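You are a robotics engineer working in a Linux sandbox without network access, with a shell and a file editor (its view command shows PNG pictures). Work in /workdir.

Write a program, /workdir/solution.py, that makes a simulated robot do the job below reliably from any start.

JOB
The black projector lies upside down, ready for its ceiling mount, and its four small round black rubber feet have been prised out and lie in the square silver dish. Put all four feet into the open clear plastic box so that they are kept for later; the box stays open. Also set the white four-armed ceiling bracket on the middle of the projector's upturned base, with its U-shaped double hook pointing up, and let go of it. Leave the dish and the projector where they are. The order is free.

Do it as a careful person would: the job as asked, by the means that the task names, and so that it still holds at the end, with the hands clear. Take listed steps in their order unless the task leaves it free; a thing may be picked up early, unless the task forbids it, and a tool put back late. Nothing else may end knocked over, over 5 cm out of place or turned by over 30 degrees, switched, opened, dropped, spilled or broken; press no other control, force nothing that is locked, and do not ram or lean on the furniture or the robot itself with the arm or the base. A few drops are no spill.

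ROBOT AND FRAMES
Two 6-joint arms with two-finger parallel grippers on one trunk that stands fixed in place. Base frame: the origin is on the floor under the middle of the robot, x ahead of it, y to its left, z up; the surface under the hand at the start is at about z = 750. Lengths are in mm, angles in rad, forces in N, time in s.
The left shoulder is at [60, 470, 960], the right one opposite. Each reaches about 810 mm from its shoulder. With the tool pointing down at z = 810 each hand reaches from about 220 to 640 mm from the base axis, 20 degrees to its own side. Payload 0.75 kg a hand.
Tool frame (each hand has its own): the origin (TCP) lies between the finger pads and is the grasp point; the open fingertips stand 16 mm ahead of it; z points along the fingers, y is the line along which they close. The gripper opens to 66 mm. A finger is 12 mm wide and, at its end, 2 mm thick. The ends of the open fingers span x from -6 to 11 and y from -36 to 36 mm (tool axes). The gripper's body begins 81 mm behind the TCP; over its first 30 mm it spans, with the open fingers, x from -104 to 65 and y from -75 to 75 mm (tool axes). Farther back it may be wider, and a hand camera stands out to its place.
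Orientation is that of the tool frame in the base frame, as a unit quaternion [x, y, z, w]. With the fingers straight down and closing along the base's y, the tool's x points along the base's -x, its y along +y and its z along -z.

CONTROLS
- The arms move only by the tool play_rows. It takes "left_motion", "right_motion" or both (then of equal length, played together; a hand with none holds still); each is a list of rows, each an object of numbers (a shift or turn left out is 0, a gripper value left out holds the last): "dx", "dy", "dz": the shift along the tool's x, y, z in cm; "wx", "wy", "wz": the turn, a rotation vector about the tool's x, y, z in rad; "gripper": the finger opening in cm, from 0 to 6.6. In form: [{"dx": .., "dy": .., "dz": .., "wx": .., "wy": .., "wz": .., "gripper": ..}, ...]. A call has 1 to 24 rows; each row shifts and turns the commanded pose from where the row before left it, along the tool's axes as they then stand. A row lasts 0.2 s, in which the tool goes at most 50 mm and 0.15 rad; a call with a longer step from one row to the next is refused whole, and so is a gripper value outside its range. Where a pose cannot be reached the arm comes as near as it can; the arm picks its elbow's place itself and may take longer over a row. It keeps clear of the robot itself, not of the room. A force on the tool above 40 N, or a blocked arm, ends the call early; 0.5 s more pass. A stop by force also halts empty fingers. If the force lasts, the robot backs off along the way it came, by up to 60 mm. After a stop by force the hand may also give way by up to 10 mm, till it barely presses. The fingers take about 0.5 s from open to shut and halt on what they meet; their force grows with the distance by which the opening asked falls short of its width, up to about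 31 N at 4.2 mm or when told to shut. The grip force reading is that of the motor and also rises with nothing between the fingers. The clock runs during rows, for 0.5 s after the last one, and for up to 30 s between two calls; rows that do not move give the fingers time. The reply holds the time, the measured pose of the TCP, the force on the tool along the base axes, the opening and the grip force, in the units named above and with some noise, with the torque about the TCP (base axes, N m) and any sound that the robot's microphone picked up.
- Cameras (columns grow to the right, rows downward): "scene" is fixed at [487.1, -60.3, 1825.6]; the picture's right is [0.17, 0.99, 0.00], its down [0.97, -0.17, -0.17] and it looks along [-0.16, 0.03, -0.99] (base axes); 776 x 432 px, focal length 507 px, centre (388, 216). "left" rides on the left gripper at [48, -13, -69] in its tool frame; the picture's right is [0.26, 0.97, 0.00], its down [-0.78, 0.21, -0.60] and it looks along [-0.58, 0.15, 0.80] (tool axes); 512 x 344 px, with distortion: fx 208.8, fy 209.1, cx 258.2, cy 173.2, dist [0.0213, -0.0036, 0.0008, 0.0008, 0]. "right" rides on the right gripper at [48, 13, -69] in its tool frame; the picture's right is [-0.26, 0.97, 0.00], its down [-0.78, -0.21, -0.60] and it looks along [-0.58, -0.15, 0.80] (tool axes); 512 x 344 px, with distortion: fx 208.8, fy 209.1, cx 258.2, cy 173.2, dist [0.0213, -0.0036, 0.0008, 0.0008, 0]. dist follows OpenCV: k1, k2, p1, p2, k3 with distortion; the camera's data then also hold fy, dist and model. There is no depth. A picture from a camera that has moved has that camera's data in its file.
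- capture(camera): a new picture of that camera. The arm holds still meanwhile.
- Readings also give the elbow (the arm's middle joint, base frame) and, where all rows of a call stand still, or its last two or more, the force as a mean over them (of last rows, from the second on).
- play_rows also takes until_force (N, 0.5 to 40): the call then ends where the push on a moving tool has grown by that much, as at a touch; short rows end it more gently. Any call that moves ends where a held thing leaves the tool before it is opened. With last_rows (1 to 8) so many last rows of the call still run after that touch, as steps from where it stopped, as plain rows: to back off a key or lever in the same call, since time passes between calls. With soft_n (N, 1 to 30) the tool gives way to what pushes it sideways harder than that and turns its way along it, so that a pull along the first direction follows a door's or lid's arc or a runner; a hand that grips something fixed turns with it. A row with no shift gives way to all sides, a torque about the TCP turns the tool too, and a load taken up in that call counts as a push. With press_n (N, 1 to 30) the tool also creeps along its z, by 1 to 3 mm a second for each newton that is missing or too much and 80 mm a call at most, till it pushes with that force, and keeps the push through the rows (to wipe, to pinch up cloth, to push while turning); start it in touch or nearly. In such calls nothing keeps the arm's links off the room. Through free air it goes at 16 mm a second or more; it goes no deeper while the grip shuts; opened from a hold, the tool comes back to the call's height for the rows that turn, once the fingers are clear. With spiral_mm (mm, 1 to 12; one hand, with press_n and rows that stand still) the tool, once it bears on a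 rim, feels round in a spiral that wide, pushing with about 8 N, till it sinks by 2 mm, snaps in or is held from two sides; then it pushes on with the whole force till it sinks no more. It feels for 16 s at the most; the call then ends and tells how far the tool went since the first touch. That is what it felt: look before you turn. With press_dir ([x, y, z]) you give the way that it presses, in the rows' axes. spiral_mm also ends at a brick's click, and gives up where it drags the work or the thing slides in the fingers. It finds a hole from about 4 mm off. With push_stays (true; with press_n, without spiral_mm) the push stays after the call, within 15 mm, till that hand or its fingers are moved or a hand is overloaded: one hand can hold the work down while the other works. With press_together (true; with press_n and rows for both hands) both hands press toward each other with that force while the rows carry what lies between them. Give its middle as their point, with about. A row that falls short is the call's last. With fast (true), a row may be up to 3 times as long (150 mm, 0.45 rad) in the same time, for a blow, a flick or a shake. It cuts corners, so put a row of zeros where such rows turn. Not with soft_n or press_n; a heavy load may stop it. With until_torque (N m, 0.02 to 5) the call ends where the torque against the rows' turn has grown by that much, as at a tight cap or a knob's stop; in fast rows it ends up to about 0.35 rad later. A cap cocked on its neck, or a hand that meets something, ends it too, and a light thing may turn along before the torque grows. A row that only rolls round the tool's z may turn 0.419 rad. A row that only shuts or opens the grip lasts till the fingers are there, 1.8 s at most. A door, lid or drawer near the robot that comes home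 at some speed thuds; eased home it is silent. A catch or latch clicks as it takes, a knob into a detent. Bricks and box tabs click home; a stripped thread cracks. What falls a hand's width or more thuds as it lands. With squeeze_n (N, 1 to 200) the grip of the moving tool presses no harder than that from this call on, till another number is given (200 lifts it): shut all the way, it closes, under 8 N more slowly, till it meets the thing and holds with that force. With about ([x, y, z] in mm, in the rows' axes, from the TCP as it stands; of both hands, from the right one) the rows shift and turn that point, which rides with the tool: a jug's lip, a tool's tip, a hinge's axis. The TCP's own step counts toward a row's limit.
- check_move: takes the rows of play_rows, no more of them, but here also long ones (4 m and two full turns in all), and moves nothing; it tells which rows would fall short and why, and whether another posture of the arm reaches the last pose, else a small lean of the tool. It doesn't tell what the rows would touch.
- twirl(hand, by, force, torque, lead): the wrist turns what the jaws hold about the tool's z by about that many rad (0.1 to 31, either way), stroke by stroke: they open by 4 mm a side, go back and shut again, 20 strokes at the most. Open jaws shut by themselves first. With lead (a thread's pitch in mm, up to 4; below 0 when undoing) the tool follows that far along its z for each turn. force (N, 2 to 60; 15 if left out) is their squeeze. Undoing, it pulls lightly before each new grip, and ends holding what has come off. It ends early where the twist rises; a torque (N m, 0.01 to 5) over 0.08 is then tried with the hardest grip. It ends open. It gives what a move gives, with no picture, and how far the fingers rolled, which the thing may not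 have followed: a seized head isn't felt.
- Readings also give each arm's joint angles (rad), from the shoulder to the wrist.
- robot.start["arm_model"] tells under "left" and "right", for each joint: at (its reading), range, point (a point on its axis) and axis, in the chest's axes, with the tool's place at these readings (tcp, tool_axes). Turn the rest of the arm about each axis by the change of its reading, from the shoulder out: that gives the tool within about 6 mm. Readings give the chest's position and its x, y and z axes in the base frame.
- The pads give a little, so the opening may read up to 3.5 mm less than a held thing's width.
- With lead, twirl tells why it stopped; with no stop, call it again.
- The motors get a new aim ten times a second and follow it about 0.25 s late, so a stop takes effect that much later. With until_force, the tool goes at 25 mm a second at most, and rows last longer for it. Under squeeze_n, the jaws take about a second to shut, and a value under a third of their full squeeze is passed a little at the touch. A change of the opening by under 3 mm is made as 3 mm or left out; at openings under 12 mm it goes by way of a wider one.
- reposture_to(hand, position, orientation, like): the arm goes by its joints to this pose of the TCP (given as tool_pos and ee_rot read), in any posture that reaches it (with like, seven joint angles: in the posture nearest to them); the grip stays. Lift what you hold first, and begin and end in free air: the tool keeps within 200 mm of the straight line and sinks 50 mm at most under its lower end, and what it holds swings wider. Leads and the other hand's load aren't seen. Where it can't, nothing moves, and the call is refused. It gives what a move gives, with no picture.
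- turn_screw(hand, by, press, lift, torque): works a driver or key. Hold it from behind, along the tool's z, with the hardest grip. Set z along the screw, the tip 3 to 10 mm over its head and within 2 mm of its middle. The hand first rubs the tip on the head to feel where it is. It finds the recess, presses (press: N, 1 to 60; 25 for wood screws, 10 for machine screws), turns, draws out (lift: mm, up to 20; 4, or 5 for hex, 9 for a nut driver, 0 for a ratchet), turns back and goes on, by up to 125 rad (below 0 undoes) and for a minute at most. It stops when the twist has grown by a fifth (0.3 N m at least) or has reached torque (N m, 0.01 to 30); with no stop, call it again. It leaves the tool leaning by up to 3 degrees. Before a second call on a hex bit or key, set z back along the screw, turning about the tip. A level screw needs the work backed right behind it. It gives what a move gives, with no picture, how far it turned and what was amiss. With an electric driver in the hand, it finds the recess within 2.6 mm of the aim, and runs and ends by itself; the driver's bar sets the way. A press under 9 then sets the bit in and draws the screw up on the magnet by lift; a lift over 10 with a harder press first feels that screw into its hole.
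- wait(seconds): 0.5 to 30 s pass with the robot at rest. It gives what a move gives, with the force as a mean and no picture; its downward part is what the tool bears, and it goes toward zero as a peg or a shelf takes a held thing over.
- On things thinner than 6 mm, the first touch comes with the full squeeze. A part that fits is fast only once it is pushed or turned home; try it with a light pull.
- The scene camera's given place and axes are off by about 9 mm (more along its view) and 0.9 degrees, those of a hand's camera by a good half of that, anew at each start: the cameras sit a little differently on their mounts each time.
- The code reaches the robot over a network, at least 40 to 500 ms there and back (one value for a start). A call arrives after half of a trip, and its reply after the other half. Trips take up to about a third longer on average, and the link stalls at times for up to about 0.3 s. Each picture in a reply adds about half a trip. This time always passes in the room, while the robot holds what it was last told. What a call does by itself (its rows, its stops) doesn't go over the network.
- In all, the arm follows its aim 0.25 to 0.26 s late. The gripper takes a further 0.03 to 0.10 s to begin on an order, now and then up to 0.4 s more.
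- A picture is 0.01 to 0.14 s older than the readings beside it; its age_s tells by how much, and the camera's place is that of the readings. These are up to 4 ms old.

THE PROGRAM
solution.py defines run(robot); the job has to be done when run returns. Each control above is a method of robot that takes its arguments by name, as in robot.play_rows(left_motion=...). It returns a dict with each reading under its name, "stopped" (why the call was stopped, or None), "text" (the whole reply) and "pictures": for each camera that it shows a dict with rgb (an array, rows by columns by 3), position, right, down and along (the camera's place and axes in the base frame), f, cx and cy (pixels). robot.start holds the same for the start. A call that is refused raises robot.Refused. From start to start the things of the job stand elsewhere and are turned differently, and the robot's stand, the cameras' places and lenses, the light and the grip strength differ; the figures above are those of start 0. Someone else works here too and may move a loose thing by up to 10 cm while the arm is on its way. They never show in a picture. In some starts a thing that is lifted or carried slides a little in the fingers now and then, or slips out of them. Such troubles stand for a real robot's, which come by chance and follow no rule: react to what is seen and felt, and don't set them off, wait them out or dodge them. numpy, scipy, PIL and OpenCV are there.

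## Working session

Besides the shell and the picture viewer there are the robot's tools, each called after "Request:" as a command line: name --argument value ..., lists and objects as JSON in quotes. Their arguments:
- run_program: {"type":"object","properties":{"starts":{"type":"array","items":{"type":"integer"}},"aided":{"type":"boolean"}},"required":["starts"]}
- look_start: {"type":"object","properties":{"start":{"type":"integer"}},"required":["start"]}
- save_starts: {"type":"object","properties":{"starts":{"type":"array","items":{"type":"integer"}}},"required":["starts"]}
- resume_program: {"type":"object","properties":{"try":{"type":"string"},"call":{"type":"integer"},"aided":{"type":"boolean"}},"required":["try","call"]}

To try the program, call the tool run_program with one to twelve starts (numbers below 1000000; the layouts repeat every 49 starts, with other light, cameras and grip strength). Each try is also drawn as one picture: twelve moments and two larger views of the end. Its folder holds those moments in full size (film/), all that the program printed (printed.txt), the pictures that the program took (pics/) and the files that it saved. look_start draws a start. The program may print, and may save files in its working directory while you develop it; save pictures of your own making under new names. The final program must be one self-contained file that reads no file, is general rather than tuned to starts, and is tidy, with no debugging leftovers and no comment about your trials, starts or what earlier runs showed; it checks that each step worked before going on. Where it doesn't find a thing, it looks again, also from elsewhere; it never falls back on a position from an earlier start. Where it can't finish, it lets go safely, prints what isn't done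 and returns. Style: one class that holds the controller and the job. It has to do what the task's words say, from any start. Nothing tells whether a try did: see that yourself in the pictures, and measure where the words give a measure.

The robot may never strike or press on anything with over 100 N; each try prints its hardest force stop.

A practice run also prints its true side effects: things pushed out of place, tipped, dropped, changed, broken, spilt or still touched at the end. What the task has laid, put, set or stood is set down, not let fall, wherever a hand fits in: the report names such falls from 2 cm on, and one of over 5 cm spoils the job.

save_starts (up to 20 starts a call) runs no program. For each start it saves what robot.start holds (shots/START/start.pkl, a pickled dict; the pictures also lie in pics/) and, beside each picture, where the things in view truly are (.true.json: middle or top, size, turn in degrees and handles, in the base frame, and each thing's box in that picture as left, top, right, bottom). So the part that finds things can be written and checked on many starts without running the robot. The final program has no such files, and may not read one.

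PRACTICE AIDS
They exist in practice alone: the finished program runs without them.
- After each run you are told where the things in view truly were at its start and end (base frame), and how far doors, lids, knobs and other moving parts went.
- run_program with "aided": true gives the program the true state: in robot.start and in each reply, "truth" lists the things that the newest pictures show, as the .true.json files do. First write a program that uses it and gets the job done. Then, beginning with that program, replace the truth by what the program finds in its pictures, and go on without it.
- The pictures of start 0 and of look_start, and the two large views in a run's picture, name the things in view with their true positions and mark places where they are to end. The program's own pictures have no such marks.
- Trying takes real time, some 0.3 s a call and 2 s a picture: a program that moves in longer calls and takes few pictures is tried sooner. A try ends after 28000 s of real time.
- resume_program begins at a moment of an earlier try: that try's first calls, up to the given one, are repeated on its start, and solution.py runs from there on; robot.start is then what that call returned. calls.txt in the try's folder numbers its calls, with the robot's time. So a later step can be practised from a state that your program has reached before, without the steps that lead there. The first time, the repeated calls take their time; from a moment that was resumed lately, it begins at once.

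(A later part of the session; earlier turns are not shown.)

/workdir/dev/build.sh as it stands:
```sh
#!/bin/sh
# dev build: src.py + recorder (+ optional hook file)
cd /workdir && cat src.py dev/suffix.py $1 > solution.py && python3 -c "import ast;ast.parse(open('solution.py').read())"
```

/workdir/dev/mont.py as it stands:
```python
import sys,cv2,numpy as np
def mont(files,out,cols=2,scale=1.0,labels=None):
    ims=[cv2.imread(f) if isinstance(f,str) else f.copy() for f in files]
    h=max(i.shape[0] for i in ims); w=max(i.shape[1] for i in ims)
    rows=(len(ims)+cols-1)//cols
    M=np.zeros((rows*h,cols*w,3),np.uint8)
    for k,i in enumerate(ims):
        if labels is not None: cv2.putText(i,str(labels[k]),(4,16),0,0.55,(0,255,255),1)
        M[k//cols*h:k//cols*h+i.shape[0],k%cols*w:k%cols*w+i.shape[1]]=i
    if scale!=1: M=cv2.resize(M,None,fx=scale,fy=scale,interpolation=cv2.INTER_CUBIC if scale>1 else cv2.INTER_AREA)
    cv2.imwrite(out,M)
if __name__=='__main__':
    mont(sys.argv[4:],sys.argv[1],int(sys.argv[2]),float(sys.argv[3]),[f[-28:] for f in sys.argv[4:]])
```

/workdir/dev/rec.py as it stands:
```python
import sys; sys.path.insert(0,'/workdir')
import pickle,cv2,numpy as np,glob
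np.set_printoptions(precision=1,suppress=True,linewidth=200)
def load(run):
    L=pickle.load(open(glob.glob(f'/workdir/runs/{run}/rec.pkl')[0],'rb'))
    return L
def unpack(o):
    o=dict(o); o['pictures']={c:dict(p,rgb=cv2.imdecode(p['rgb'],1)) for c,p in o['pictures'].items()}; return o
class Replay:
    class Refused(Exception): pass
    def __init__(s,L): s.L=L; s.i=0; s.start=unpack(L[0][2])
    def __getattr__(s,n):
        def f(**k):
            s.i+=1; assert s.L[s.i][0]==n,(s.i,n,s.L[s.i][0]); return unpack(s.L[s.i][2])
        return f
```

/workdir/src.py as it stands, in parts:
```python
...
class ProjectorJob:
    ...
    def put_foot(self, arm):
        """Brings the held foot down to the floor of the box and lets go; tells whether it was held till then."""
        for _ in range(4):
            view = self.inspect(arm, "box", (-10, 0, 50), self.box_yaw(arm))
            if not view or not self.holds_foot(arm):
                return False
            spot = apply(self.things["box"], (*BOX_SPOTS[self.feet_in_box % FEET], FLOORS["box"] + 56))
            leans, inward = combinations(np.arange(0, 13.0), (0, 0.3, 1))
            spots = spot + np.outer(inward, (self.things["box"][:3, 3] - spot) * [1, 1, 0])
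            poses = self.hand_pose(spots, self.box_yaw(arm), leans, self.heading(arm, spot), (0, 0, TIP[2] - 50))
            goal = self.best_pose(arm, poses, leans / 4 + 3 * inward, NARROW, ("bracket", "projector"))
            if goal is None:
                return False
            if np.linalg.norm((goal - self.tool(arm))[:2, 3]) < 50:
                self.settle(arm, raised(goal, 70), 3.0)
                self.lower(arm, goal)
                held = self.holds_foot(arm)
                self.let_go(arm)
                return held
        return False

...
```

```bash
cd /workdir && cat dev/pics.py; python dev/pics.py c 038_start53:43,74,109,126,157
```

```text
import sys; sys.path.insert(0,'/workdir/dev')
from rec import *
from mont import mont
ims=[];lab=[]
crop=sys.argv[1]=='c'
for spec in sys.argv[2:]:
    run,idx=spec.split(':'); L=load(run)
    for i in map(int,idx.split(',')):
        f,k,o=L[i]; im=np.ascontiguousarray(unpack(o)['pictures'][k['camera']]['rgb'][...,::-1])
        ims.append(np.ascontiguousarray(im[10:250,120:400]) if crop else im); lab.append('%s:%d'%(run,i))
mont(ims,'/tmp/m.png',3,1.5 if crop else 0.9,lab)Traceback (most recent call last):
  File "/workdir/dev/pics.py", line 9, in <module>
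    f,k,o=L[i]; im=np.ascontiguousarray(unpack(o)['pictures'][k['camera']]['rgb'][...,::-1])
                                                              ~^^^^^^^^^^
KeyError: 'camera'
```

View /tmp/m.png

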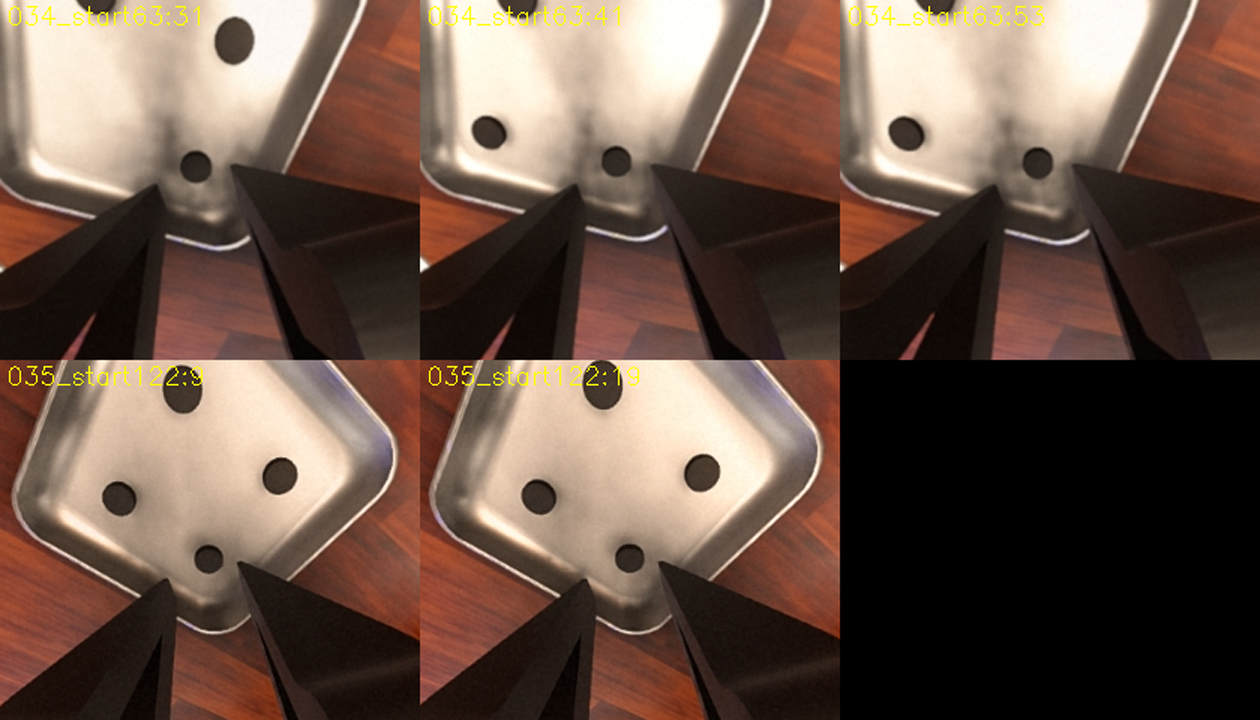

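```bash
cd /workdir && sed -i 's/        f,k,o=L\[i\]; im=/        while L[i][0]!="capture": i+=1\n        f,k,o=L[i]; im=/' dev/pics.py && python dev/pics.py c 038_start53:43,74,109,126,157,128
```

```text
(no output)
```

View /tmp/m.png

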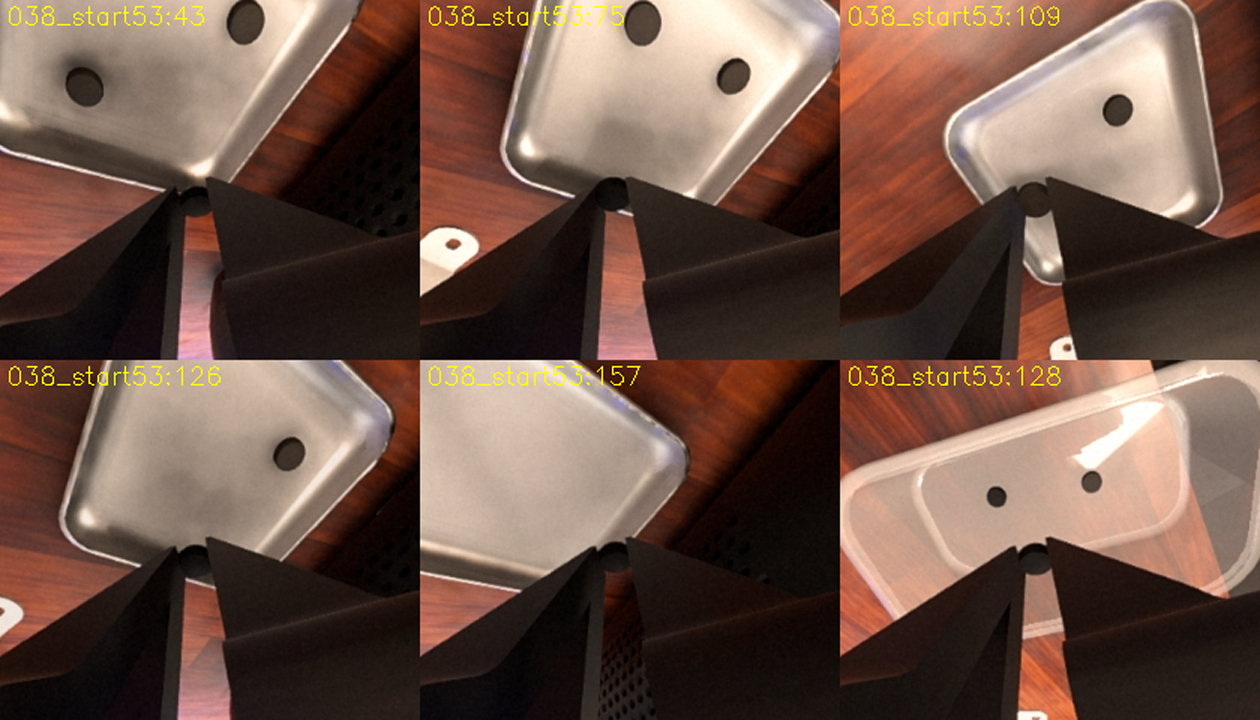

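```bash
cd /workdir && cp src.py dev/src_v8.py && sed -i 's/FLOORS\["box"\] + 56/FLOORS["box"] + 59/' src.py && sh dev/build.sh && tail -5 solution.py && diff dev/src_v7.py src.py | head -90
```

```text
    except Exception: out.append(_tb.format_exc()); print(out[-1][-600:])
    finally:
        open('trace.txt','w').write('\n'.join(out)+'\n'); _pk.dump(rec.log,open('rec.pkl','wb'))
        print('calls',len(rec.log),'seated',job.seated,'cpu',round(_time.process_time()-t),'feet',job.feet_in_box)
def _hook(job): pass
315c315,318
<         """Steps down from `start` above the goal and on past it, till the shoulder is held back by `give` rad."""
---
>         """Steps down from `start` above the goal and on past it, till the shoulder is held back by `give` rad.
> 
>         Gives the goal at the least height that the hand reached.
>         """
316a320
>         lowest = self.height_over(arm, goal)
318c322
<             if self.height_over(arm, goal) > above:
---
>             if lowest > above:
320c324,325
<             if self.height_over(arm, goal) > above + give:
---
>                 lowest = min(lowest, self.height_over(arm, goal))
>             if above < min(start, lowest - give):
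321a327
>         return raised(goal, lowest)
839c845
<         return any(self.holds_foot(arm) and self.peel(arm, push) for push in (2, 4, 6))
---
>         return self.lift_foot(arm)
842c848,849
<         """The foot nearest to where one was seen, or None. By the dish's wall, the hand's reflection can hide it."""
---
>         """The foot nearest to where one was seen, or None. The earlier sighting stands where the foot can be hidden
>         from so near: by the hand's reflection in the dish's wall, or by a tall thing beside it."""
849c856,858
<         if in_dish and self.outside("dish", foot) > -16 and all(np.linalg.norm(foot - other) > 8 for other in feet):
---
>         by_wall = in_dish and self.outside("dish", foot) > -16
>         screened = self.gap(np.linspace(foot, view.pose[:3, 3], 20), TALL).min() < 5
>         if (by_wall or screened) and all(np.linalg.norm(foot - other) > 8 for other in feet):
867,868c876
<             self.touch_down(arm, inside, 0.5, 0.006)
<             inside = raised(inside, self.height_over(arm, inside) + 0.5)
---
>             inside = raised(self.touch_down(arm, inside, 0.5, 0.006), 0.8)
878,880c886,887
<         self.touch_down(arm, grasp, 0.5, 0.006)
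<         floor = raised(grasp, self.height_over(arm, grasp))
<         for above in (0.8, 0.0, -0.6, -1.2):
---
>         floor = self.touch_down(arm, grasp, 0.5, 0.0055)
>         for above in (1.0, 0.2, -0.5, -1.2):
882c889
<             if self.height_over(arm, floor) < 1.2:
---
>             if self.height_over(arm, floor) < 1.5:
892a900,906
>     def lift_foot(self, arm):
>         """Tells whether the foot came away at once. One that has borne the dish's weight needs a new grip."""
>         for clung, push in enumerate((2, 4, 6)):
>             if self.holds_foot(arm) and self.peel(arm, push):
>                 return not clung
>         return False
> 
900c914
<         share = min(0.8, max(0.5, lying.matched / (lying.seen + 0.01)))
---
>         share = min(0.9, max(0.5, lying.matched / (lying.seen + 0.01)))
914c928
<             spot = apply(self.things["box"], (*BOX_SPOTS[self.feet_in_box % FEET], FLOORS["box"] + 56))
---
>             spot = apply(self.things["box"], (*BOX_SPOTS[self.feet_in_box % FEET], FLOORS["box"] + 59))
```

Request:
run_program --starts '[102,150,157,162,165,168,173,177]' --aided true

```text
start 102: the program ran to its end; ended at 282 s after 145 calls; force stops 0; side effects: none; picture: runs/039_start102/film.png
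truly, at the start (base frame, mm): rubber foot middle [312.0, 18.0, 756.0], turned -90.0 degrees; food box middle [307.0, -223.0, 780.0], turned 163.0 degrees; rubber foot middle [312.0, -18.0, 756.0], turned -90.0 degrees; rubber foot middle [348.0, 18.0, 756.0], turned -90.0 degrees; rubber foot middle [348.0, -18.0, 756.0], turned -90.0 degrees; ceiling bracket middle [560.0, -100.0, 775.0], turned -90.0 degrees; projector middle [340.0, 236.0, 810.0], turned -90.0 degrees; screw dish middle [330.0, 0.0, 756.0], turned -90.0 degrees; tilt foot middle [244.0, 220.0, 857.0], turned -90.0 degrees; focus ring middle [195.0, 154.0, 822.0], turned to 20.0 degrees (shut 0.0, open 120.0); lens cap middle [185.0, 154.0, 822.0], turned -90.0 degrees; lid middle [380.0, -550.0, 763.0], turned -90.0 degrees; dust filter middle [369.0, 379.0, 817.0], turned -90.0 degrees; first bracket arm middle [481.0, -85.0, 767.0], slid to 0.0 (shut -46.0, open 24.0); second bracket arm middle [544.0, -17.0, 767.0], slid to -0.0 (shut -48.0, open 22.0); video lead plug middle [620.0, -520.0, 755.0], turned 0.0 degrees
truly, at the end (base frame, mm): food box middle [307.0, -223.0, 780.0], turned 163.0 degrees; ceiling bracket middle [356.0, 236.0, 889.0], turned 47.0 degrees; projector middle [340.0, 236.0, 810.0], turned -90.0 degrees; screw dish middle [332.0, 8.0, 756.0], turned -90.0 degrees; lid middle [380.0, -550.0, 763.0], turned -90.0 degrees; dust filter middle [369.0, 379.0, 817.0], turned -90.0 degrees; third bracket arm middle [311.0, 290.0, 884.0], slid to 0.1 (shut -34.0, open 36.0); third arm pivot middle [316.0, 278.0, 890.0], turned to 1.1 degrees (shut -60.0, open 40.0); fourth bracket arm middle [400.0, 307.0, 878.0], slid to -0.0 (shut -48.0, open 22.0); fourth arm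 pivot middle [395.0, 282.0, 885.0], turned to 0.3 degrees (shut -60.0, open 40.0); bracket yoke middle [356.0, 236.0, 906.0], turned to -0.4 degrees (shut 0.0, open 360.0); tilt foot middle [244.0, 220.0, 857.0], turned -90.0 degrees
truly, parts that move: focus ring turns from 0 (shut) to 120 (open) degrees: 20 at the start, 20 to 20 on the way, 20 at the end; first bracket arm slides from -46 (shut) to 24 (open) mm: 0 at the start, -0.1 to 0 on the way, -0.1 at the end; second bracket arm slides from -48 (shut) to 22 (open) mm: -0 at the start, -0 to -0 on the way, 0 at the end; bracket yoke turns from 0 (shut) to 360 (open) degrees: 0 at the start, -0.6 to 0.4 on the way, -0.4 at the end; fourth arm pivot turns from -60 (shut) to 40 (open) degrees: -0 at the start, -0 to 0.5 on the way, 0.3 at the end; third arm pivot turns from -60 (shut) to 40 (open) degrees: -0 at the start, -0.1 to 1.2 on the way, 1.1 at the end; first arm pivot turns from -60 (shut) to 40 (open) degrees: 0 at the start, -3.4 to 0 on the way, -2.9 at the end; fourth bracket arm slides from -48 (shut) to 22 (open) mm: 0 at the start, 0 to 0 on the way, -0 at the end
calls 146 seated True cpu 19 feet 4

start 150: the program ran to its end; ended at 404 s after 195 calls; force stops 0; side effects: none; picture: runs/039_start150/film.png
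truly, at the start (base frame, mm): rubber foot middle [312.0, 18.0, 756.0], turned -90.0 degrees; food box middle [358.0, -150.0, 780.0], turned 170.0 degrees; rubber foot middle [312.0, -18.0, 756.0], turned -90.0 degrees; rubber foot middle [348.0, 18.0, 756.0], turned -90.0 degrees; rubber foot middle [348.0, -18.0, 756.0], turned -90.0 degrees; ceiling bracket middle [560.0, -100.0, 775.0], turned -90.0 degrees; projector middle [400.0, 356.0, 810.0], turned -56.0 degrees; screw dish middle [330.0, 0.0, 756.0], turned -90.0 degrees; lens cap middle [316.0, 202.0, 822.0], turned -56.0 degrees; focus ring middle [324.0, 207.0, 822.0], turned to 20.0 degrees (shut 0.0, open 120.0); tilt foot middle [329.0, 290.0, 857.0], turned -56.0 degrees; first bracket arm middle [481.0, -85.0, 767.0], slid to 0.0 (shut -46.0, open 24.0); first arm pivot middle [502.0, -97.0, 774.0], turned to 0.0 degrees (shut -60.0, open 40.0); bracket yoke middle [560.0, -100.0, 792.0], turned to 0.0 degrees (shut 0.0, open 360.0); fourth arm pivot middle [563.0, -161.0, 774.0], turned to -0.0 degrees (shut -60.0, open 40.0); second arm pivot middle [557.0, -40.0, 774.0], turned to 0.0 degrees (shut -60.0, open 40.0)
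truly, at the end (base frame, mm): food box middle [358.0, -150.0, 780.0], turned 170.0 degrees; ceiling bracket middle [405.0, 365.0, 889.0], turned -99.0 degrees; projector middle [400.0, 356.0, 810.0], turned -56.0 degrees; screw dish middle [326.0, 7.0, 756.0], turned -91.0 degrees; dust filter middle [345.0, 491.0, 817.0], turned -56.0 degrees; second bracket arm middle [403.0, 449.0, 878.0], slid to -0.0 (shut -48.0, open 22.0); first bracket arm middle [330.0, 393.0, 884.0], slid to -0.6 (shut -46.0, open 24.0); second arm pivot middle [412.0, 425.0, 885.0], turned to -0.0 degrees (shut -60.0, open 40.0); first arm pivot middle [349.0, 378.0, 891.0], turned to -1.5 degrees (shut -60.0, open 40.0); lid middle [380.0, -550.0, 763.0], turned -90.0 degrees; bracket yoke middle [406.0, 366.0, 906.0], turned to -0.5 degrees (shut 0.0, open 360.0); third arm pivot middle [462.0, 352.0, 885.0], turned to -0.5 degrees (shut -60.0, open 40.0); fourth arm pivot middle [398.0, 305.0, 891.0], turned to -0.0 degrees (shut -60.0, open 40.0); third bracket arm middle [471.0, 344.0, 878.0], slid to 0.0 (shut -34.0, open 36.0); tilt foot middle [329.0, 290.0, 857.0], turned -56.0 degrees; fourth bracket arm middle [406.0, 280.0, 884.0], slid to 0.0 (shut -48.0, open 22.0)
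truly, parts that move: focus ring turns from 0 (shut) to 120 (open) degrees: 20 at the start, 20 to 20 on the way, 20 at the end; first bracket arm slides from -46 (shut) to 24 (open) mm: 0 at the start, -0.6 to 0 on the way, -0.6 at the end; first arm pivot turns from -60 (shut) to 40 (open) degrees: 0 at the start, -1.7 to 0.1 on the way, -1.5 at the end; bracket yoke turns from 0 (shut) to 360 (open) degrees: 0 at the start, -0.6 to 1.4 on the way, -0.5 at the end; fourth arm pivot turns from -60 (shut) to 40 (open) degrees: -0 at the start, -0 to -0 on the way, -0 at the end; second arm pivot turns from -60 (shut) to 40 (open) degrees: 0 at the start, -0.1 to 0 on the way, -0 at the end; second bracket arm slides from -48 (shut) to 22 (open) mm: -0 at the start, -0 to -0 on the way, -0 at the end; fourth bracket arm slides from -48 (shut) to 22 (open) mm: 0 at the start, 0 to 0 on the way, 0 at the end
stow_foot was cut short: stopped in row 6 (right hand): the held thing left the tool; the commanded pose is now the measured one
calls 196 seated True cpu 20 feet 4

start 157: the program ran to its end; ended at 338 s after 148 calls; force stops 0; side effects: none; picture: runs/039_start157/film.png
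truly, at the start (base frame, mm): rubber foot middle [312.0, 18.0, 756.0], turned -90.0 degrees; food box middle [345.0, -316.0, 780.0], turned 52.0 degrees; rubber foot middle [312.0, -18.0, 756.0], turned -90.0 degrees; rubber foot middle [348.0, 18.0, 756.0], turned -90.0 degrees; rubber foot middle [348.0, -18.0, 756.0], turned -90.0 degrees; ceiling bracket middle [560.0, -100.0, 775.0], turned -90.0 degrees; projector middle [392.0, 343.0, 810.0], turned -37.0 degrees; screw dish middle [330.0, 0.0, 756.0], turned -90.0 degrees; lens cap middle [363.0, 170.0, 822.0], turned -37.0 degrees; tilt foot middle [347.0, 257.0, 857.0], turned -37.0 degrees; focus ring middle [369.0, 178.0, 822.0], turned to 20.0 degrees (shut 0.0, open 120.0); first bracket arm middle [481.0, -85.0, 767.0], slid to 0.0 (shut -46.0, open 24.0); fourth arm pivot middle [563.0, -161.0, 774.0], turned to -0.0 degrees (shut -60.0, open 40.0); bracket yoke middle [560.0, -100.0, 792.0], turned to 0.0 degrees (shut 0.0, open 360.0); fourth bracket arm middle [576.0, -183.0, 767.0], slid to 0.0 (shut -48.0, open 22.0); second bracket arm middle [544.0, -17.0, 767.0], slid to -0.0 (shut -48.0, open 22.0)
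truly, at the end (base frame, mm): food box middle [345.0, -316.0, 780.0], turned 52.0 degrees; ceiling bracket middle [396.0, 351.0, 889.0], turned 98.0 degrees; projector middle [392.0, 343.0, 810.0], turned -37.0 degrees; screw dish middle [333.0, 4.0, 756.0], turned -90.0 degrees; fourth bracket arm middle [369.0, 430.0, 878.0], slid to 0.0 (shut -48.0, open 22.0); dust filter middle [296.0, 452.0, 817.0], turned -37.0 degrees; fourth arm pivot middle [385.0, 410.0, 885.0], turned to 0.4 degrees (shut -60.0, open 40.0); lid middle [380.0, -550.0, 763.0], turned -90.0 degrees; third bracket arm middle [327.0, 351.0, 884.0], slid to -0.0 (shut -34.0, open 36.0); third arm pivot middle [338.0, 347.0, 890.0], turned to -0.3 degrees (shut -60.0, open 40.0); bracket yoke middle [396.0, 351.0, 906.0], turned to 2.3 degrees (shut 0.0, open 360.0); first arm pivot middle [454.0, 355.0, 885.0], turned to -0.8 degrees (shut -60.0, open 40.0); first bracket arm middle [476.0, 346.0, 878.0], slid to -0.0 (shut -46.0, open 24.0); second arm pivot middle [407.0, 291.0, 891.0], turned to 0.4 degrees (shut -60.0, open 40.0); second bracket arm middle [422.0, 271.0, 885.0], slid to -0.1 (shut -48.0, open 22.0); tilt foot middle [347.0, 257.0, 857.0], turned -37.0 degrees
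truly, parts that move: focus ring turns from 0 (shut) to 120 (open) degrees: 20 at the start, 20 to 20 on the way, 20 at the end; first bracket arm slides from -46 (shut) to 24 (open) mm: 0 at the start, 0 to 0 on the way, -0 at the end; fourth arm pivot turns from -60 (shut) to 40 (open) degrees: -0 at the start, -0 to 0.4 on the way, 0.4 at the end; bracket yoke turns from 0 (shut) to 360 (open) degrees: 0 at the start, 0 to 2.3 on the way, 2.3 at the end; fourth bracket arm slides from -48 (shut) to 22 (open) mm: 0 at the start, 0 to 0 on the way, 0 at the end; second bracket arm slides from -48 (shut) to 22 (open) mm: -0 at the start, -0.1 to -0 on the way, -0.1 at the end; first arm pivot turns from -60 (shut) to 40 (open) degrees: 0 at the start, -0.8 to 0 on the way, -0.8 at the end; third bracket arm slides from -34 (shut) to 36 (open) mm: -0 at the start, -0.1 to -0 on the way, -0 at the end
calls 149 seated True cpu 27 feet 4

start 162: the program ran to its end; ended at 318 s after 149 calls; force stops 0; side effects: none; picture: runs/039_start162/film.png
truly, at the start (base frame, mm): rubber foot middle [312.0, 18.0, 756.0], turned -90.0 degrees; food box middle [369.0, -156.0, 780.0], turned 129.0 degrees; rubber foot middle [312.0, -18.0, 756.0], turned -90.0 degrees; rubber foot middle [348.0, 18.0, 756.0], turned -90.0 degrees; rubber foot middle [348.0, -18.0, 756.0], turned -90.0 degrees; ceiling bracket middle [560.0, -100.0, 775.0], turned -90.0 degrees; projector middle [446.0, 361.0, 810.0], turned -61.0 degrees; screw dish middle [330.0, 0.0, 756.0], turned -90.0 degrees; lens cap middle [349.0, 214.0, 822.0], turned -61.0 degrees; focus ring middle [357.0, 219.0, 822.0], turned to 20.0 degrees (shut 0.0, open 120.0); first bracket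 arm middle [481.0, -85.0, 767.0], slid to 0.0 (shut -46.0, open 24.0); first arm pivot middle [502.0, -97.0, 774.0], turned to 0.0 degrees (shut -60.0, open 40.0); tilt foot middle [369.0, 301.0, 857.0], turned -61.0 degrees; bracket yoke middle [560.0, -100.0, 792.0], turned to 0.0 degrees (shut 0.0, open 360.0); fourth arm pivot middle [563.0, -161.0, 774.0], turned to -0.0 degrees (shut -60.0, open 40.0); second arm pivot middle [557.0, -40.0, 774.0], turned to 0.0 degrees (shut -60.0, open 40.0)
truly, at the end (base frame, mm): food box middle [369.0, -156.0, 780.0], turned 129.0 degrees; ceiling bracket middle [464.0, 365.0, 888.0], turned -105.0 degrees; projector middle [446.0, 361.0, 810.0], turned -61.0 degrees; screw dish middle [331.0, 2.0, 756.0], turned -90.0 degrees; dust filter middle [404.0, 499.0, 817.0], turned -61.0 degrees; first bracket arm middle [391.0, 400.0, 884.0], slid to 0.0 (shut -46.0, open 24.0); second bracket arm middle [470.0, 449.0, 880.0], slid to 0.0 (shut -48.0, open 22.0); first arm pivot middle [409.0, 383.0, 890.0], turned to 0.5 degrees (shut -60.0, open 40.0); lid middle [380.0, -550.0, 763.0], turned -90.0 degrees; second arm pivot middle [477.0, 424.0, 886.0], turned to 0.6 degrees (shut -60.0, open 40.0); bracket yoke middle [465.0, 365.0, 905.0], turned to 0.4 degrees (shut 0.0, open 360.0); tilt foot middle [369.0, 301.0, 857.0], turned -61.0 degrees; fourth arm pivot middle [451.0, 306.0, 889.0], turned to -0.4 degrees (shut -60.0, open 40.0); third arm pivot middle [519.0, 346.0, 885.0], turned to -0.3 degrees (shut -60.0, open 40.0); third bracket arm middle [527.0, 338.0, 878.0], slid to -0.0 (shut -34.0, open 36.0); fourth bracket arm middle [456.0, 281.0, 882.0], slid to -0.0 (shut -48.0, open 22.0)
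truly, parts that move: focus ring turns from 0 (shut) to 120 (open) degrees: 20 at the start, 20 to 20 on the way, 20 at the end; first bracket arm slides from -46 (shut) to 24 (open) mm: 0 at the start, 0 to 0 on the way, 0 at the end; first arm pivot turns from -60 (shut) to 40 (open) degrees: 0 at the start, -0.2 to 0.9 on the way, 0.5 at the end; bracket yoke turns from 0 (shut) to 360 (open) degrees: 0 at the start, -0.2 to 0.4 on the way, 0.4 at the end; fourth arm pivot turns from -60 (shut) to 40 (open) degrees: -0 at the start, -0.4 to 0.1 on the way, -0.4 at the end; second arm pivot turns from -60 (shut) to 40 (open) degrees: 0 at the start, -0.1 to 0.6 on the way, 0.6 at the end; second bracket arm slides from -48 (shut) to 22 (open) mm: -0 at the start, -0 to -0 on the way, 0 at the end; fourth bracket arm slides from -48 (shut) to 22 (open) mm: 0 at the start, 0 to 0 on the way, -0 at the end
calls 150 seated True cpu 16 feet 4

start 165: the program ran to its end; ended at 315 s after 147 calls; force stops 0; side effects: none; picture: runs/039_start165/film.png
truly, at the start (base frame, mm): rubber foot middle [312.0, 18.0, 756.0], turned -90.0 degrees; food box middle [431.0, -279.0, 780.0], turned -179.0 degrees; rubber foot middle [312.0, -18.0, 756.0], turned -90.0 degrees; rubber foot middle [348.0, 18.0, 756.0], turned -90.0 degrees; rubber foot middle [348.0, -18.0, 756.0], turned -90.0 degrees; ceiling bracket middle [560.0, -100.0, 775.0], turned -90.0 degrees; projector middle [451.0, 248.0, 810.0], turned -103.0 degrees; screw dish middle [330.0, 0.0, 756.0], turned -90.0 degrees; tilt foot middle [354.0, 255.0, 857.0], turned -103.0 degrees; focus ring middle [291.0, 202.0, 822.0], turned to 20.0 degrees (shut 0.0, open 120.0); lens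 cap middle [281.0, 204.0, 822.0], turned -103.0 degrees; first bracket arm middle [481.0, -85.0, 767.0], slid to 0.0 (shut -46.0, open 24.0); second bracket arm middle [544.0, -17.0, 767.0], slid to -0.0 (shut -48.0, open 22.0); first arm pivot middle [502.0, -97.0, 774.0], turned to 0.0 degrees (shut -60.0, open 40.0); second arm pivot middle [557.0, -39.0, 774.0], turned to 0.0 degrees (shut -60.0, open 40.0); bracket yoke middle [560.0, -99.0, 792.0], turned to 0.0 degrees (shut 0.0, open 360.0)
truly, at the end (base frame, mm): food box middle [431.0, -279.0, 780.0], turned -179.0 degrees; ceiling bracket middle [466.0, 246.0, 889.0], turned 32.0 degrees; projector middle [451.0, 248.0, 810.0], turned -103.0 degrees; screw dish middle [335.0, -2.0, 756.0], turned -88.0 degrees; lid middle [380.0, -550.0, 763.0], turned -90.0 degrees; third bracket arm middle [436.0, 309.0, 884.0], slid to -0.0 (shut -34.0, open 36.0); third arm pivot middle [438.0, 297.0, 890.0], turned to 1.6 degrees (shut -60.0, open 40.0); dust filter middle [512.0, 380.0, 817.0], turned -103.0 degrees; tilt foot middle [354.0, 255.0, 857.0], turned -103.0 degrees; fourth bracket arm middle [527.0, 304.0, 878.0], slid to -0.0 (shut -48.0, open 22.0); bracket yoke middle [466.0, 246.0, 906.0], turned to 0.1 degrees (shut 0.0, open 360.0)
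truly, parts that move: focus ring turns from 0 (shut) to 120 (open) degrees: 20 at the start, 20 to 20 on the way, 20 at the end; first bracket arm slides from -46 (shut) to 24 (open) mm: 0 at the start, 0 to 0 on the way, 0 at the end; second bracket arm slides from -48 (shut) to 22 (open) mm: -0 at the start, -0 to -0 on the way, 0 at the end; first arm pivot turns from -60 (shut) to 40 (open) degrees: 0 at the start, -0.5 to 1.6 on the way, 0.1 at the end; second arm pivot turns from -60 (shut) to 40 (open) degrees: 0 at the start, -0.2 to 1.4 on the way, 1.3 at the end; bracket yoke turns from 0 (shut) to 360 (open) degrees: 0 at the start, -0.3 to 0.4 on the way, 0.1 at the end; fourth bracket arm slides from -48 (shut) to 22 (open) mm: 0 at the start, 0 to 0 on the way, -0 at the end; third bracket arm slides from -34 (shut) to 36 (open) mm: -0 at the start, -0 to -0 on the way, -0 at the end
calls 148 seated True cpu 18 feet 4

start 168: the program ran to its end; ended at 405 s after 199 calls; force stops 0; side effects: none; picture: runs/039_start168/film.png
truly, at the start (base frame, mm): rubber foot middle [312.0, 18.0, 756.0], turned -90.0 degrees; food box middle [398.0, -246.0, 780.0], turned -4.0 degrees; rubber foot middle [312.0, -18.0, 756.0], turned -90.0 degrees; rubber foot middle [348.0, 18.0, 756.0], turned -90.0 degrees; rubber foot middle [348.0, -18.0, 756.0], turned -90.0 degrees; ceiling bracket middle [560.0, -100.0, 775.0], turned -90.0 degrees; projector middle [377.0, 256.0, 810.0], turned -101.0 degrees; screw dish middle [330.0, 0.0, 756.0], turned -90.0 degrees; tilt foot middle [279.0, 259.0, 857.0], turned -101.0 degrees; focus ring middle [218.0, 204.0, 822.0], turned to 20.0 degrees (shut 0.0, open 120.0); lens cap middle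 [208.0, 206.0, 822.0], turned -101.0 degrees; dust filter middle [433.0, 390.0, 817.0], turned -101.0 degrees; first bracket arm middle [481.0, -85.0, 767.0], slid to 0.0 (shut -46.0, open 24.0); first arm pivot middle [502.0, -97.0, 774.0], turned to 0.0 degrees (shut -60.0, open 40.0); bracket yoke middle [560.0, -100.0, 792.0], turned to 0.0 degrees (shut 0.0, open 360.0); fourth arm pivot middle [563.0, -161.0, 774.0], turned to -0.0 degrees (shut -60.0, open 40.0)
truly, at the end (base frame, mm): food box middle [398.0, -246.0, 780.0], turned -4.0 degrees; rubber foot middle [375.0, -246.0, 757.0], turned -63.0 degrees; ceiling bracket middle [388.0, 252.0, 889.0], turned 34.0 degrees; projector middle [377.0, 256.0, 810.0], turned -101.0 degrees; screw dish middle [335.0, 3.0, 756.0], turned -90.0 degrees; lid middle [380.0, -550.0, 763.0], turned -90.0 degrees; third bracket arm middle [357.0, 314.0, 884.0], slid to -0.0 (shut -34.0, open 36.0); third arm pivot middle [358.0, 302.0, 890.0], turned to 0.5 degrees (shut -60.0, open 40.0); dust filter middle [433.0, 390.0, 817.0], turned -101.0 degrees; fourth bracket arm middle [447.0, 311.0, 878.0], slid to -0.0 (shut -48.0, open 22.0); fourth arm pivot middle [436.0, 288.0, 885.0], turned to 0.1 degrees (shut -60.0, open 40.0); tilt foot middle [279.0, 259.0, 857.0], turned -101.0 degrees; bracket yoke middle [388.0, 252.0, 906.0], turned to -0.1 degrees (shut 0.0, open 360.0); second arm pivot middle [339.0, 216.0, 890.0], turned to 0.6 degrees (shut -60.0, open 40.0)
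truly, parts that move: focus ring turns from 0 (shut) to 120 (open) degrees: 20 at the start, 20 to 20 on the way, 20 at the end; first bracket arm slides from -46 (shut) to 24 (open) mm: 0 at the start, 0 to 0 on the way, -0 at the end; first arm pivot turns from -60 (shut) to 40 (open) degrees: 0 at the start, -1.1 to 0.6 on the way, 0.4 at the end; bracket yoke turns from 0 (shut) to 360 (open) degrees: 0 at the start, -0.6 to 0.2 on the way, -0.1 at the end; fourth arm pivot turns from -60 (shut) to 40 (open) degrees: -0 at the start, -0.9 to 0.4 on the way, 0.1 at the end; second bracket arm slides from -48 (shut) to 22 (open) mm: -0 at the start, -0 to -0 on the way, 0 at the end; second arm pivot turns from -60 (shut) to 40 (open) degrees: 0 at the start, -0.1 to 1.1 on the way, 0.6 at the end; fourth bracket arm slides from -48 (shut) to 22 (open) mm: 0 at the start, 0 to 0 on the way, -0 at the end
stow_foot was cut short: stopped in row 7 (right hand): the held thing left the tool; the commanded pose is now the measured one
Not done: only 3 of 4 rubber feet were seen in the box.
calls 200 seated True cpu 29 feet 3

start 173: the program ran to its end; ended at 309 s after 144 calls; force stops 0; side effects: none; picture: runs/039_start173/film.png
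truly, at the start (base frame, mm): rubber foot middle [312.0, 18.0, 756.0], turned -90.0 degrees; food box middle [388.0, -229.0, 780.0], turned 118.0 degrees; rubber foot middle [312.0, -18.0, 756.0], turned -90.0 degrees; rubber foot middle [348.0, 18.0, 756.0], turned -90.0 degrees; rubber foot middle [348.0, -18.0, 756.0], turned -90.0 degrees; ceiling bracket middle [560.0, -100.0, 775.0], turned -90.0 degrees; projector middle [362.0, 425.0, 810.0], turned 2.0 degrees; screw dish middle [330.0, 0.0, 756.0], turned -90.0 degrees; lens cap middle [450.0, 273.0, 822.0], turned 2.0 degrees; tilt foot middle [382.0, 330.0, 857.0], turned 3.0 degrees; focus ring middle [450.0, 283.0, 822.0], turned to 20.0 degrees (shut 0.0, open 120.0); first bracket arm middle [481.0, -85.0, 767.0], slid to 0.0 (shut -46.0, open 24.0); second bracket arm middle [544.0, -17.0, 767.0], slid to -0.0 (shut -48.0, open 22.0); first arm pivot middle [502.0, -97.0, 774.0], turned to 0.0 degrees (shut -60.0, open 40.0); second arm pivot middle [557.0, -39.0, 774.0], turned to 0.0 degrees (shut -60.0, open 40.0); bracket yoke middle [560.0, -99.0, 792.0], turned to 0.0 degrees (shut 0.0, open 360.0)
truly, at the end (base frame, mm): rubber foot middle [373.0, -210.0, 757.0], turned -115.0 degrees; food box middle [388.0, -229.0, 780.0], turned 118.0 degrees; rubber foot middle [377.0, -226.0, 757.0], turned -122.0 degrees; ceiling bracket middle [368.0, 432.0, 889.0], turned 139.0 degrees; projector middle [362.0, 425.0, 810.0], turned 3.0 degrees; screw dish middle [328.0, -3.0, 756.0], turned -89.0 degrees; fourth bracket arm middle [295.0, 474.0, 878.0], slid to -0.0 (shut -48.0, open 22.0); fourth arm pivot middle [320.0, 470.0, 885.0], turned to 0.5 degrees (shut -60.0, open 40.0); bracket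 yoke middle [368.0, 433.0, 906.0], turned to 2.1 degrees (shut 0.0, open 360.0); first arm pivot middle [408.0, 473.0, 885.0], turned to -1.7 degrees (shut -60.0, open 40.0); first bracket arm middle [431.0, 480.0, 878.0], slid to -0.0 (shut -46.0, open 24.0); third arm pivot middle [327.0, 391.0, 891.0], turned to -1.8 degrees (shut -60.0, open 40.0); third bracket arm middle [315.0, 387.0, 884.0], slid to 0.0 (shut -34.0, open 36.0); dust filter middle [219.0, 448.0, 817.0], turned 3.0 degrees; second arm pivot middle [415.0, 394.0, 891.0], turned to 0.3 degrees (shut -60.0, open 40.0); lid middle [380.0, -550.0, 763.0], turned -90.0 degrees
truly, parts that move: focus ring turns from 0 (shut) to 120 (open) degrees: 20 at the start, 20 to 20 on the way, 20 at the end; first bracket arm slides from -46 (shut) to 24 (open) mm: 0 at the start, 0 to 0 on the way, -0 at the end; second bracket arm slides from -48 (shut) to 22 (open) mm: -0 at the start, -0 to -0 on the way, -0 at the end; first arm pivot turns from -60 (shut) to 40 (open) degrees: 0 at the start, -1.7 to 0 on the way, -1.7 at the end; second arm pivot turns from -60 (shut) to 40 (open) degrees: 0 at the start, -0.2 to 0.3 on the way, 0.3 at the end; bracket yoke turns from 0 (shut) to 360 (open) degrees: 0 at the start, 0 to 2.1 on the way, 2.1 at the end; fourth arm pivot turns from -60 (shut) to 40 (open) degrees: -0 at the start, -0 to 0.6 on the way, 0.5 at the end; fourth bracket arm slides from -48 (shut) to 22 (open) mm: 0 at the start, 0 to 0 on the way, -0 at the end
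calls 145 seated True cpu 30 feet 4

start 177: the program ran to its end; ended at 288 s after 147 calls; force stops 0; side effects: none; picture: runs/039_start177/film.png
truly, at the start (base frame, mm): rubber foot middle [312.0, 18.0, 756.0], turned -90.0 degrees; food box middle [356.0, -303.0, 780.0], turned -23.0 degrees; rubber foot middle [312.0, -18.0, 756.0], turned -90.0 degrees; rubber foot middle [348.0, 18.0, 756.0], turned -90.0 degrees; rubber foot middle [348.0, -18.0, 756.0], turned -90.0 degrees; ceiling bracket middle [560.0, -100.0, 775.0], turned -90.0 degrees; projector middle [414.0, 406.0, 810.0], turned -46.0 degrees; screw dish middle [330.0, 0.0, 756.0], turned -90.0 degrees; lens cap middle [361.0, 239.0, 822.0], turned -46.0 degrees; focus ring middle [367.0, 246.0, 822.0], turned to 20.0 degrees (shut 0.0, open 120.0); tilt foot middle [357.0, 328.0, 857.0], turned -46.0 degrees; first bracket arm middle [481.0, -85.0, 767.0], slid to 0.0 (shut -46.0, open 24.0); first arm pivot middle [502.0, -97.0, 774.0], turned to 0.0 degrees (shut -60.0, open 40.0); bracket yoke middle [560.0, -100.0, 792.0], turned to 0.0 degrees (shut 0.0, open 360.0); fourth arm pivot middle [563.0, -161.0, 774.0], turned to -0.0 degrees (shut -60.0, open 40.0); second bracket arm middle [544.0, -17.0, 767.0], slid to -0.0 (shut -48.0, open 22.0)
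truly, at the end (base frame, mm): food box middle [356.0, -303.0, 780.0], turned -23.0 degrees; ceiling bracket middle [422.0, 417.0, 884.0], turned -89.0 degrees; projector middle [414.0, 406.0, 810.0], turned -46.0 degrees; screw dish middle [336.0, -2.0, 756.0], turned -91.0 degrees; second bracket arm middle [405.0, 499.0, 876.0], slid to -0.0 (shut -48.0, open 22.0); dust filter middle [336.0, 528.0, 817.0], turned -46.0 degrees; first bracket arm middle [344.0, 433.0, 876.0], slid to -0.0 (shut -46.0, open 24.0); second arm pivot middle [419.0, 478.0, 883.0], turned to 1.1 degrees (shut -60.0, open 40.0); first arm pivot middle [364.0, 420.0, 883.0], turned to -5.0 degrees (shut -60.0, open 40.0); bracket yoke middle [422.0, 418.0, 901.0], turned to 0.6 degrees (shut 0.0, open 360.0); lid middle [380.0, -550.0, 763.0], turned -90.0 degrees; third arm pivot middle [480.0, 415.0, 883.0], turned to -0.8 degrees (shut -60.0, open 40.0); fourth arm pivot middle [426.0, 357.0, 883.0], turned to 0.3 degrees (shut -60.0, open 40.0); third bracket arm middle [491.0, 409.0, 876.0], slid to -0.2 (shut -34.0, open 36.0); tilt foot middle [357.0, 328.0, 857.0], turned -46.0 degrees; fourth bracket arm middle [439.0, 335.0, 876.0], slid to 0.0 (shut -48.0, open 22.0)
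truly, parts that move: focus ring turns from 0 (shut) to 120 (open) degrees: 20 at the start, 20 to 20 on the way, 20 at the end; first bracket arm slides from -46 (shut) to 24 (open) mm: 0 at the start, -0.1 to 0 on the way, -0 at the end; first arm pivot turns from -60 (shut) to 40 (open) degrees: 0 at the start, -6.2 to 0 on the way, -5 at the end; bracket yoke turns from 0 (shut) to 360 (open) degrees: 0 at the start, 0 to 1.5 on the way, 0.6 at the end; fourth arm pivot turns from -60 (shut) to 40 (open) degrees: -0 at the start, -0 to 0.7 on the way, 0.3 at the end; second bracket arm slides from -48 (shut) to 22 (open) mm: -0 at the start, -0 to -0 on the way, -0 at the end; second arm pivot turns from -60 (shut) to 40 (open) degrees: 0 at the start, -0.2 to 1.1 on the way, 1.1 at the end; fourth bracket arm slides from -48 (shut) to 22 (open) mm: 0 at the start, 0 to 0 on the way, 0 at the end
calls 148 seated True cpu 30 feet 4
```

```bash
cd /workdir && for r in 039_start150 039_start168; do n=$(grep -n "put_foot(R) CUT" runs/$r/trace.txt | cut -d: -f1); sed -n "$((n-16)),$((n+3))p" runs/$r/trace.txt | sed 's/lag .*\]\]//' | cut -c1-170; echo; done
```

```text
 74   learn(viewR, dish) -> None now <317.7 8.0 750.0 y-0.9 t0.0> errs [-0.8, -0.2, 0.1, 3.2, 1.7, 1.6]
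 74   feet_in(viewR, [300.5, -10.3, 754.0], 110) -> ([300.2, -10.4, 754.0], [297.7, 26.5, 754.0])
 74   pinch(R, <300.8 -6.0 770.3 y82.4 t0.0>) -> None
 74    settle(R, <300.8 -6.0 780.3 y82.4 t0.0>, 1.6) -> None
 74     move(R, <300.8 -6.0 780.3 y82.4 t0.0>) -> None err [0.4, 1.5, 0.2] rot 0.1  g 21.6
 75    touch_down(R, <300.8 -6.0 770.3 y82.4 t0.0>, 0.5, 0.0) -> <300.8 -6.0 772.4 y82.4 t0.0>
 75     move(R, <300.8 -6.0 770.8 y82.4 t0.0>) -> None err [-0.9, -0.2, 1.9] rot 0.1  g 21.6
 76     move(R, <300.8 -6.0 769.4 y82.4 t0.0>) -> None err [0.4, 0.7, 3.1] rot 0.3  g 21.6
 77    move(R, <300.8 -6.0 773.4 y82.4 t0.0>) -> None err [0.2, -0.4, 0.6] rot 0.2  g 21.6
 78    move(R, <300.8 -6.0 772.6 y82.4 t0.0>) -> None err [0.4, -0.9, 0.3] rot 0.2  g 21.6
 79    grip(R, 0) -> 8.8
 80   peel(R, 2) -> True
 80    move(R, <298.6 -6.5 770.8 y82.4 t9.1>) -> None err [0.1, 0.9, 3.7] rot 0.2  g 8.8
 81    move(R, <302.6 -7.3 808.0 y62.3 t0.2>) -> None err [1.2, 1.1, 2.5] rot 0.4  g 8.8
 83    match(viewR, dish, <317.7 8.0 750.0 y-0.9 t0.0>, 9, 5) -> fit(<317.4 7.7 749.8 y-0.9 t0.1> 0.57/0.57)
 83    match(viewR, dish, <324.6 2.0 787.6 y-21.2 t0.4>, 9, 5) -> fit(<316.3 4.2 787.5 y-1.3 t0.1> 0.27/0.48)
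 83  put_foot(R) CUT stopped in row 6 (right hand): the held thing left the tool;
 83   inspect(R, box, (-10, 0, 50), 80.3) CUT stopped in row 6 (right hand): the held thing left the tool;
 83    move(R, <303.8 -6.3 857.3 y62.1 t0.2>, <349.0 -157.4 860.0 y80.3 t0.0>, <349.0 -157.4 860.0 y80.3 t0.0>) CUT stopped in row 6 (right hand): the held thing left the
 84 free_hand(R) -> None

 54   learn(viewR, dish) -> None now <334.6 -0.7 750.0 y-0.1 t0.0> errs [0.1, -0.4, 0.0, 0.8, -0.4, -1.4]
 54   feet_in(viewR, [316.5, -18.9, 754.0], 110) -> ([316.3, -18.3, 754.0])
 54   pinch(R, <319.7 -15.4 770.3 y40.4 t0.0>) -> None
 54    settle(R, <319.7 -15.4 780.3 y40.4 t0.0>, 1.6) -> None
 54     move(R, <319.7 -15.4 780.3 y40.4 t0.0>) -> None err [0.1, 1.0, 0.7] rot 0.3  g 22.0
 55    touch_down(R, <319.7 -15.4 770.3 y40.4 t0.0>, 0.5, 0.0) -> <319.7 -15.4 771.6 y40.4 t0.0>
 55     move(R, <319.7 -15.4 770.8 y40.4 t0.0>) -> None err [0.3, -0.3, 0.8] rot 0.1  g 22.0
 56     move(R, <319.7 -15.4 769.4 y40.4 t0.0>) -> None err [0.2, -0.4, 2.3] rot 0.1  g 22.0
 57     move(R, <319.7 -15.4 767.9 y40.4 t0.0>) -> None err [0.8, 1.3, 4.2] rot 0.4  g 22.0
 58    move(R, <319.7 -15.4 772.6 y40.4 t0.0>) -> None err [0.2, 0.4, -0.5] rot 0.1  g 22.0
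 59    grip(R, 0) -> 9.0
 60   peel(R, 2) -> True
 60    move(R, <321.6 -17.0 769.9 y40.3 t9.2>) -> None err [1.5, 2.2, 2.8] rot 0.5  g 9.0
 61    move(R, <320.7 -16.4 807.1 y20.2 t0.1>) -> None err [0.4, 0.1, 0.1] rot 0.3  g 9.0
 63    match(viewR, dish, <334.6 -0.7 750.0 y-0.1 t0.0>, 9, 5) -> fit(<334.6 0.8 749.8 y-0.1 t0.2> 0.52/0.52)
 63    match(viewR, dish, <339.9 -7.9 785.2 y-20.3 t0.3>, 9, 5) -> fit(<330.1 -3.3 785.2 y-23.6 t0.0> 0.00/0.48)
 63  put_foot(R) CUT stopped in row 7 (right hand): the held thing left the tool;
 63   inspect(R, box, (-10, 0, 50), 85.8) -> viewR
 63    move(R, <398.8 -256.3 860.0 y85.8 t0.0>) -> None err [-0.4, -0.2, -0.7] rot 0.2  g 9.0
 65    match(viewR, box, <399.5 -246.3 750.0 y-4.2 t0.0>, 20, 10) -> fit(<399.2 -246.3 750.3 y-4.1 t0.4> 0.62/0.63)
```

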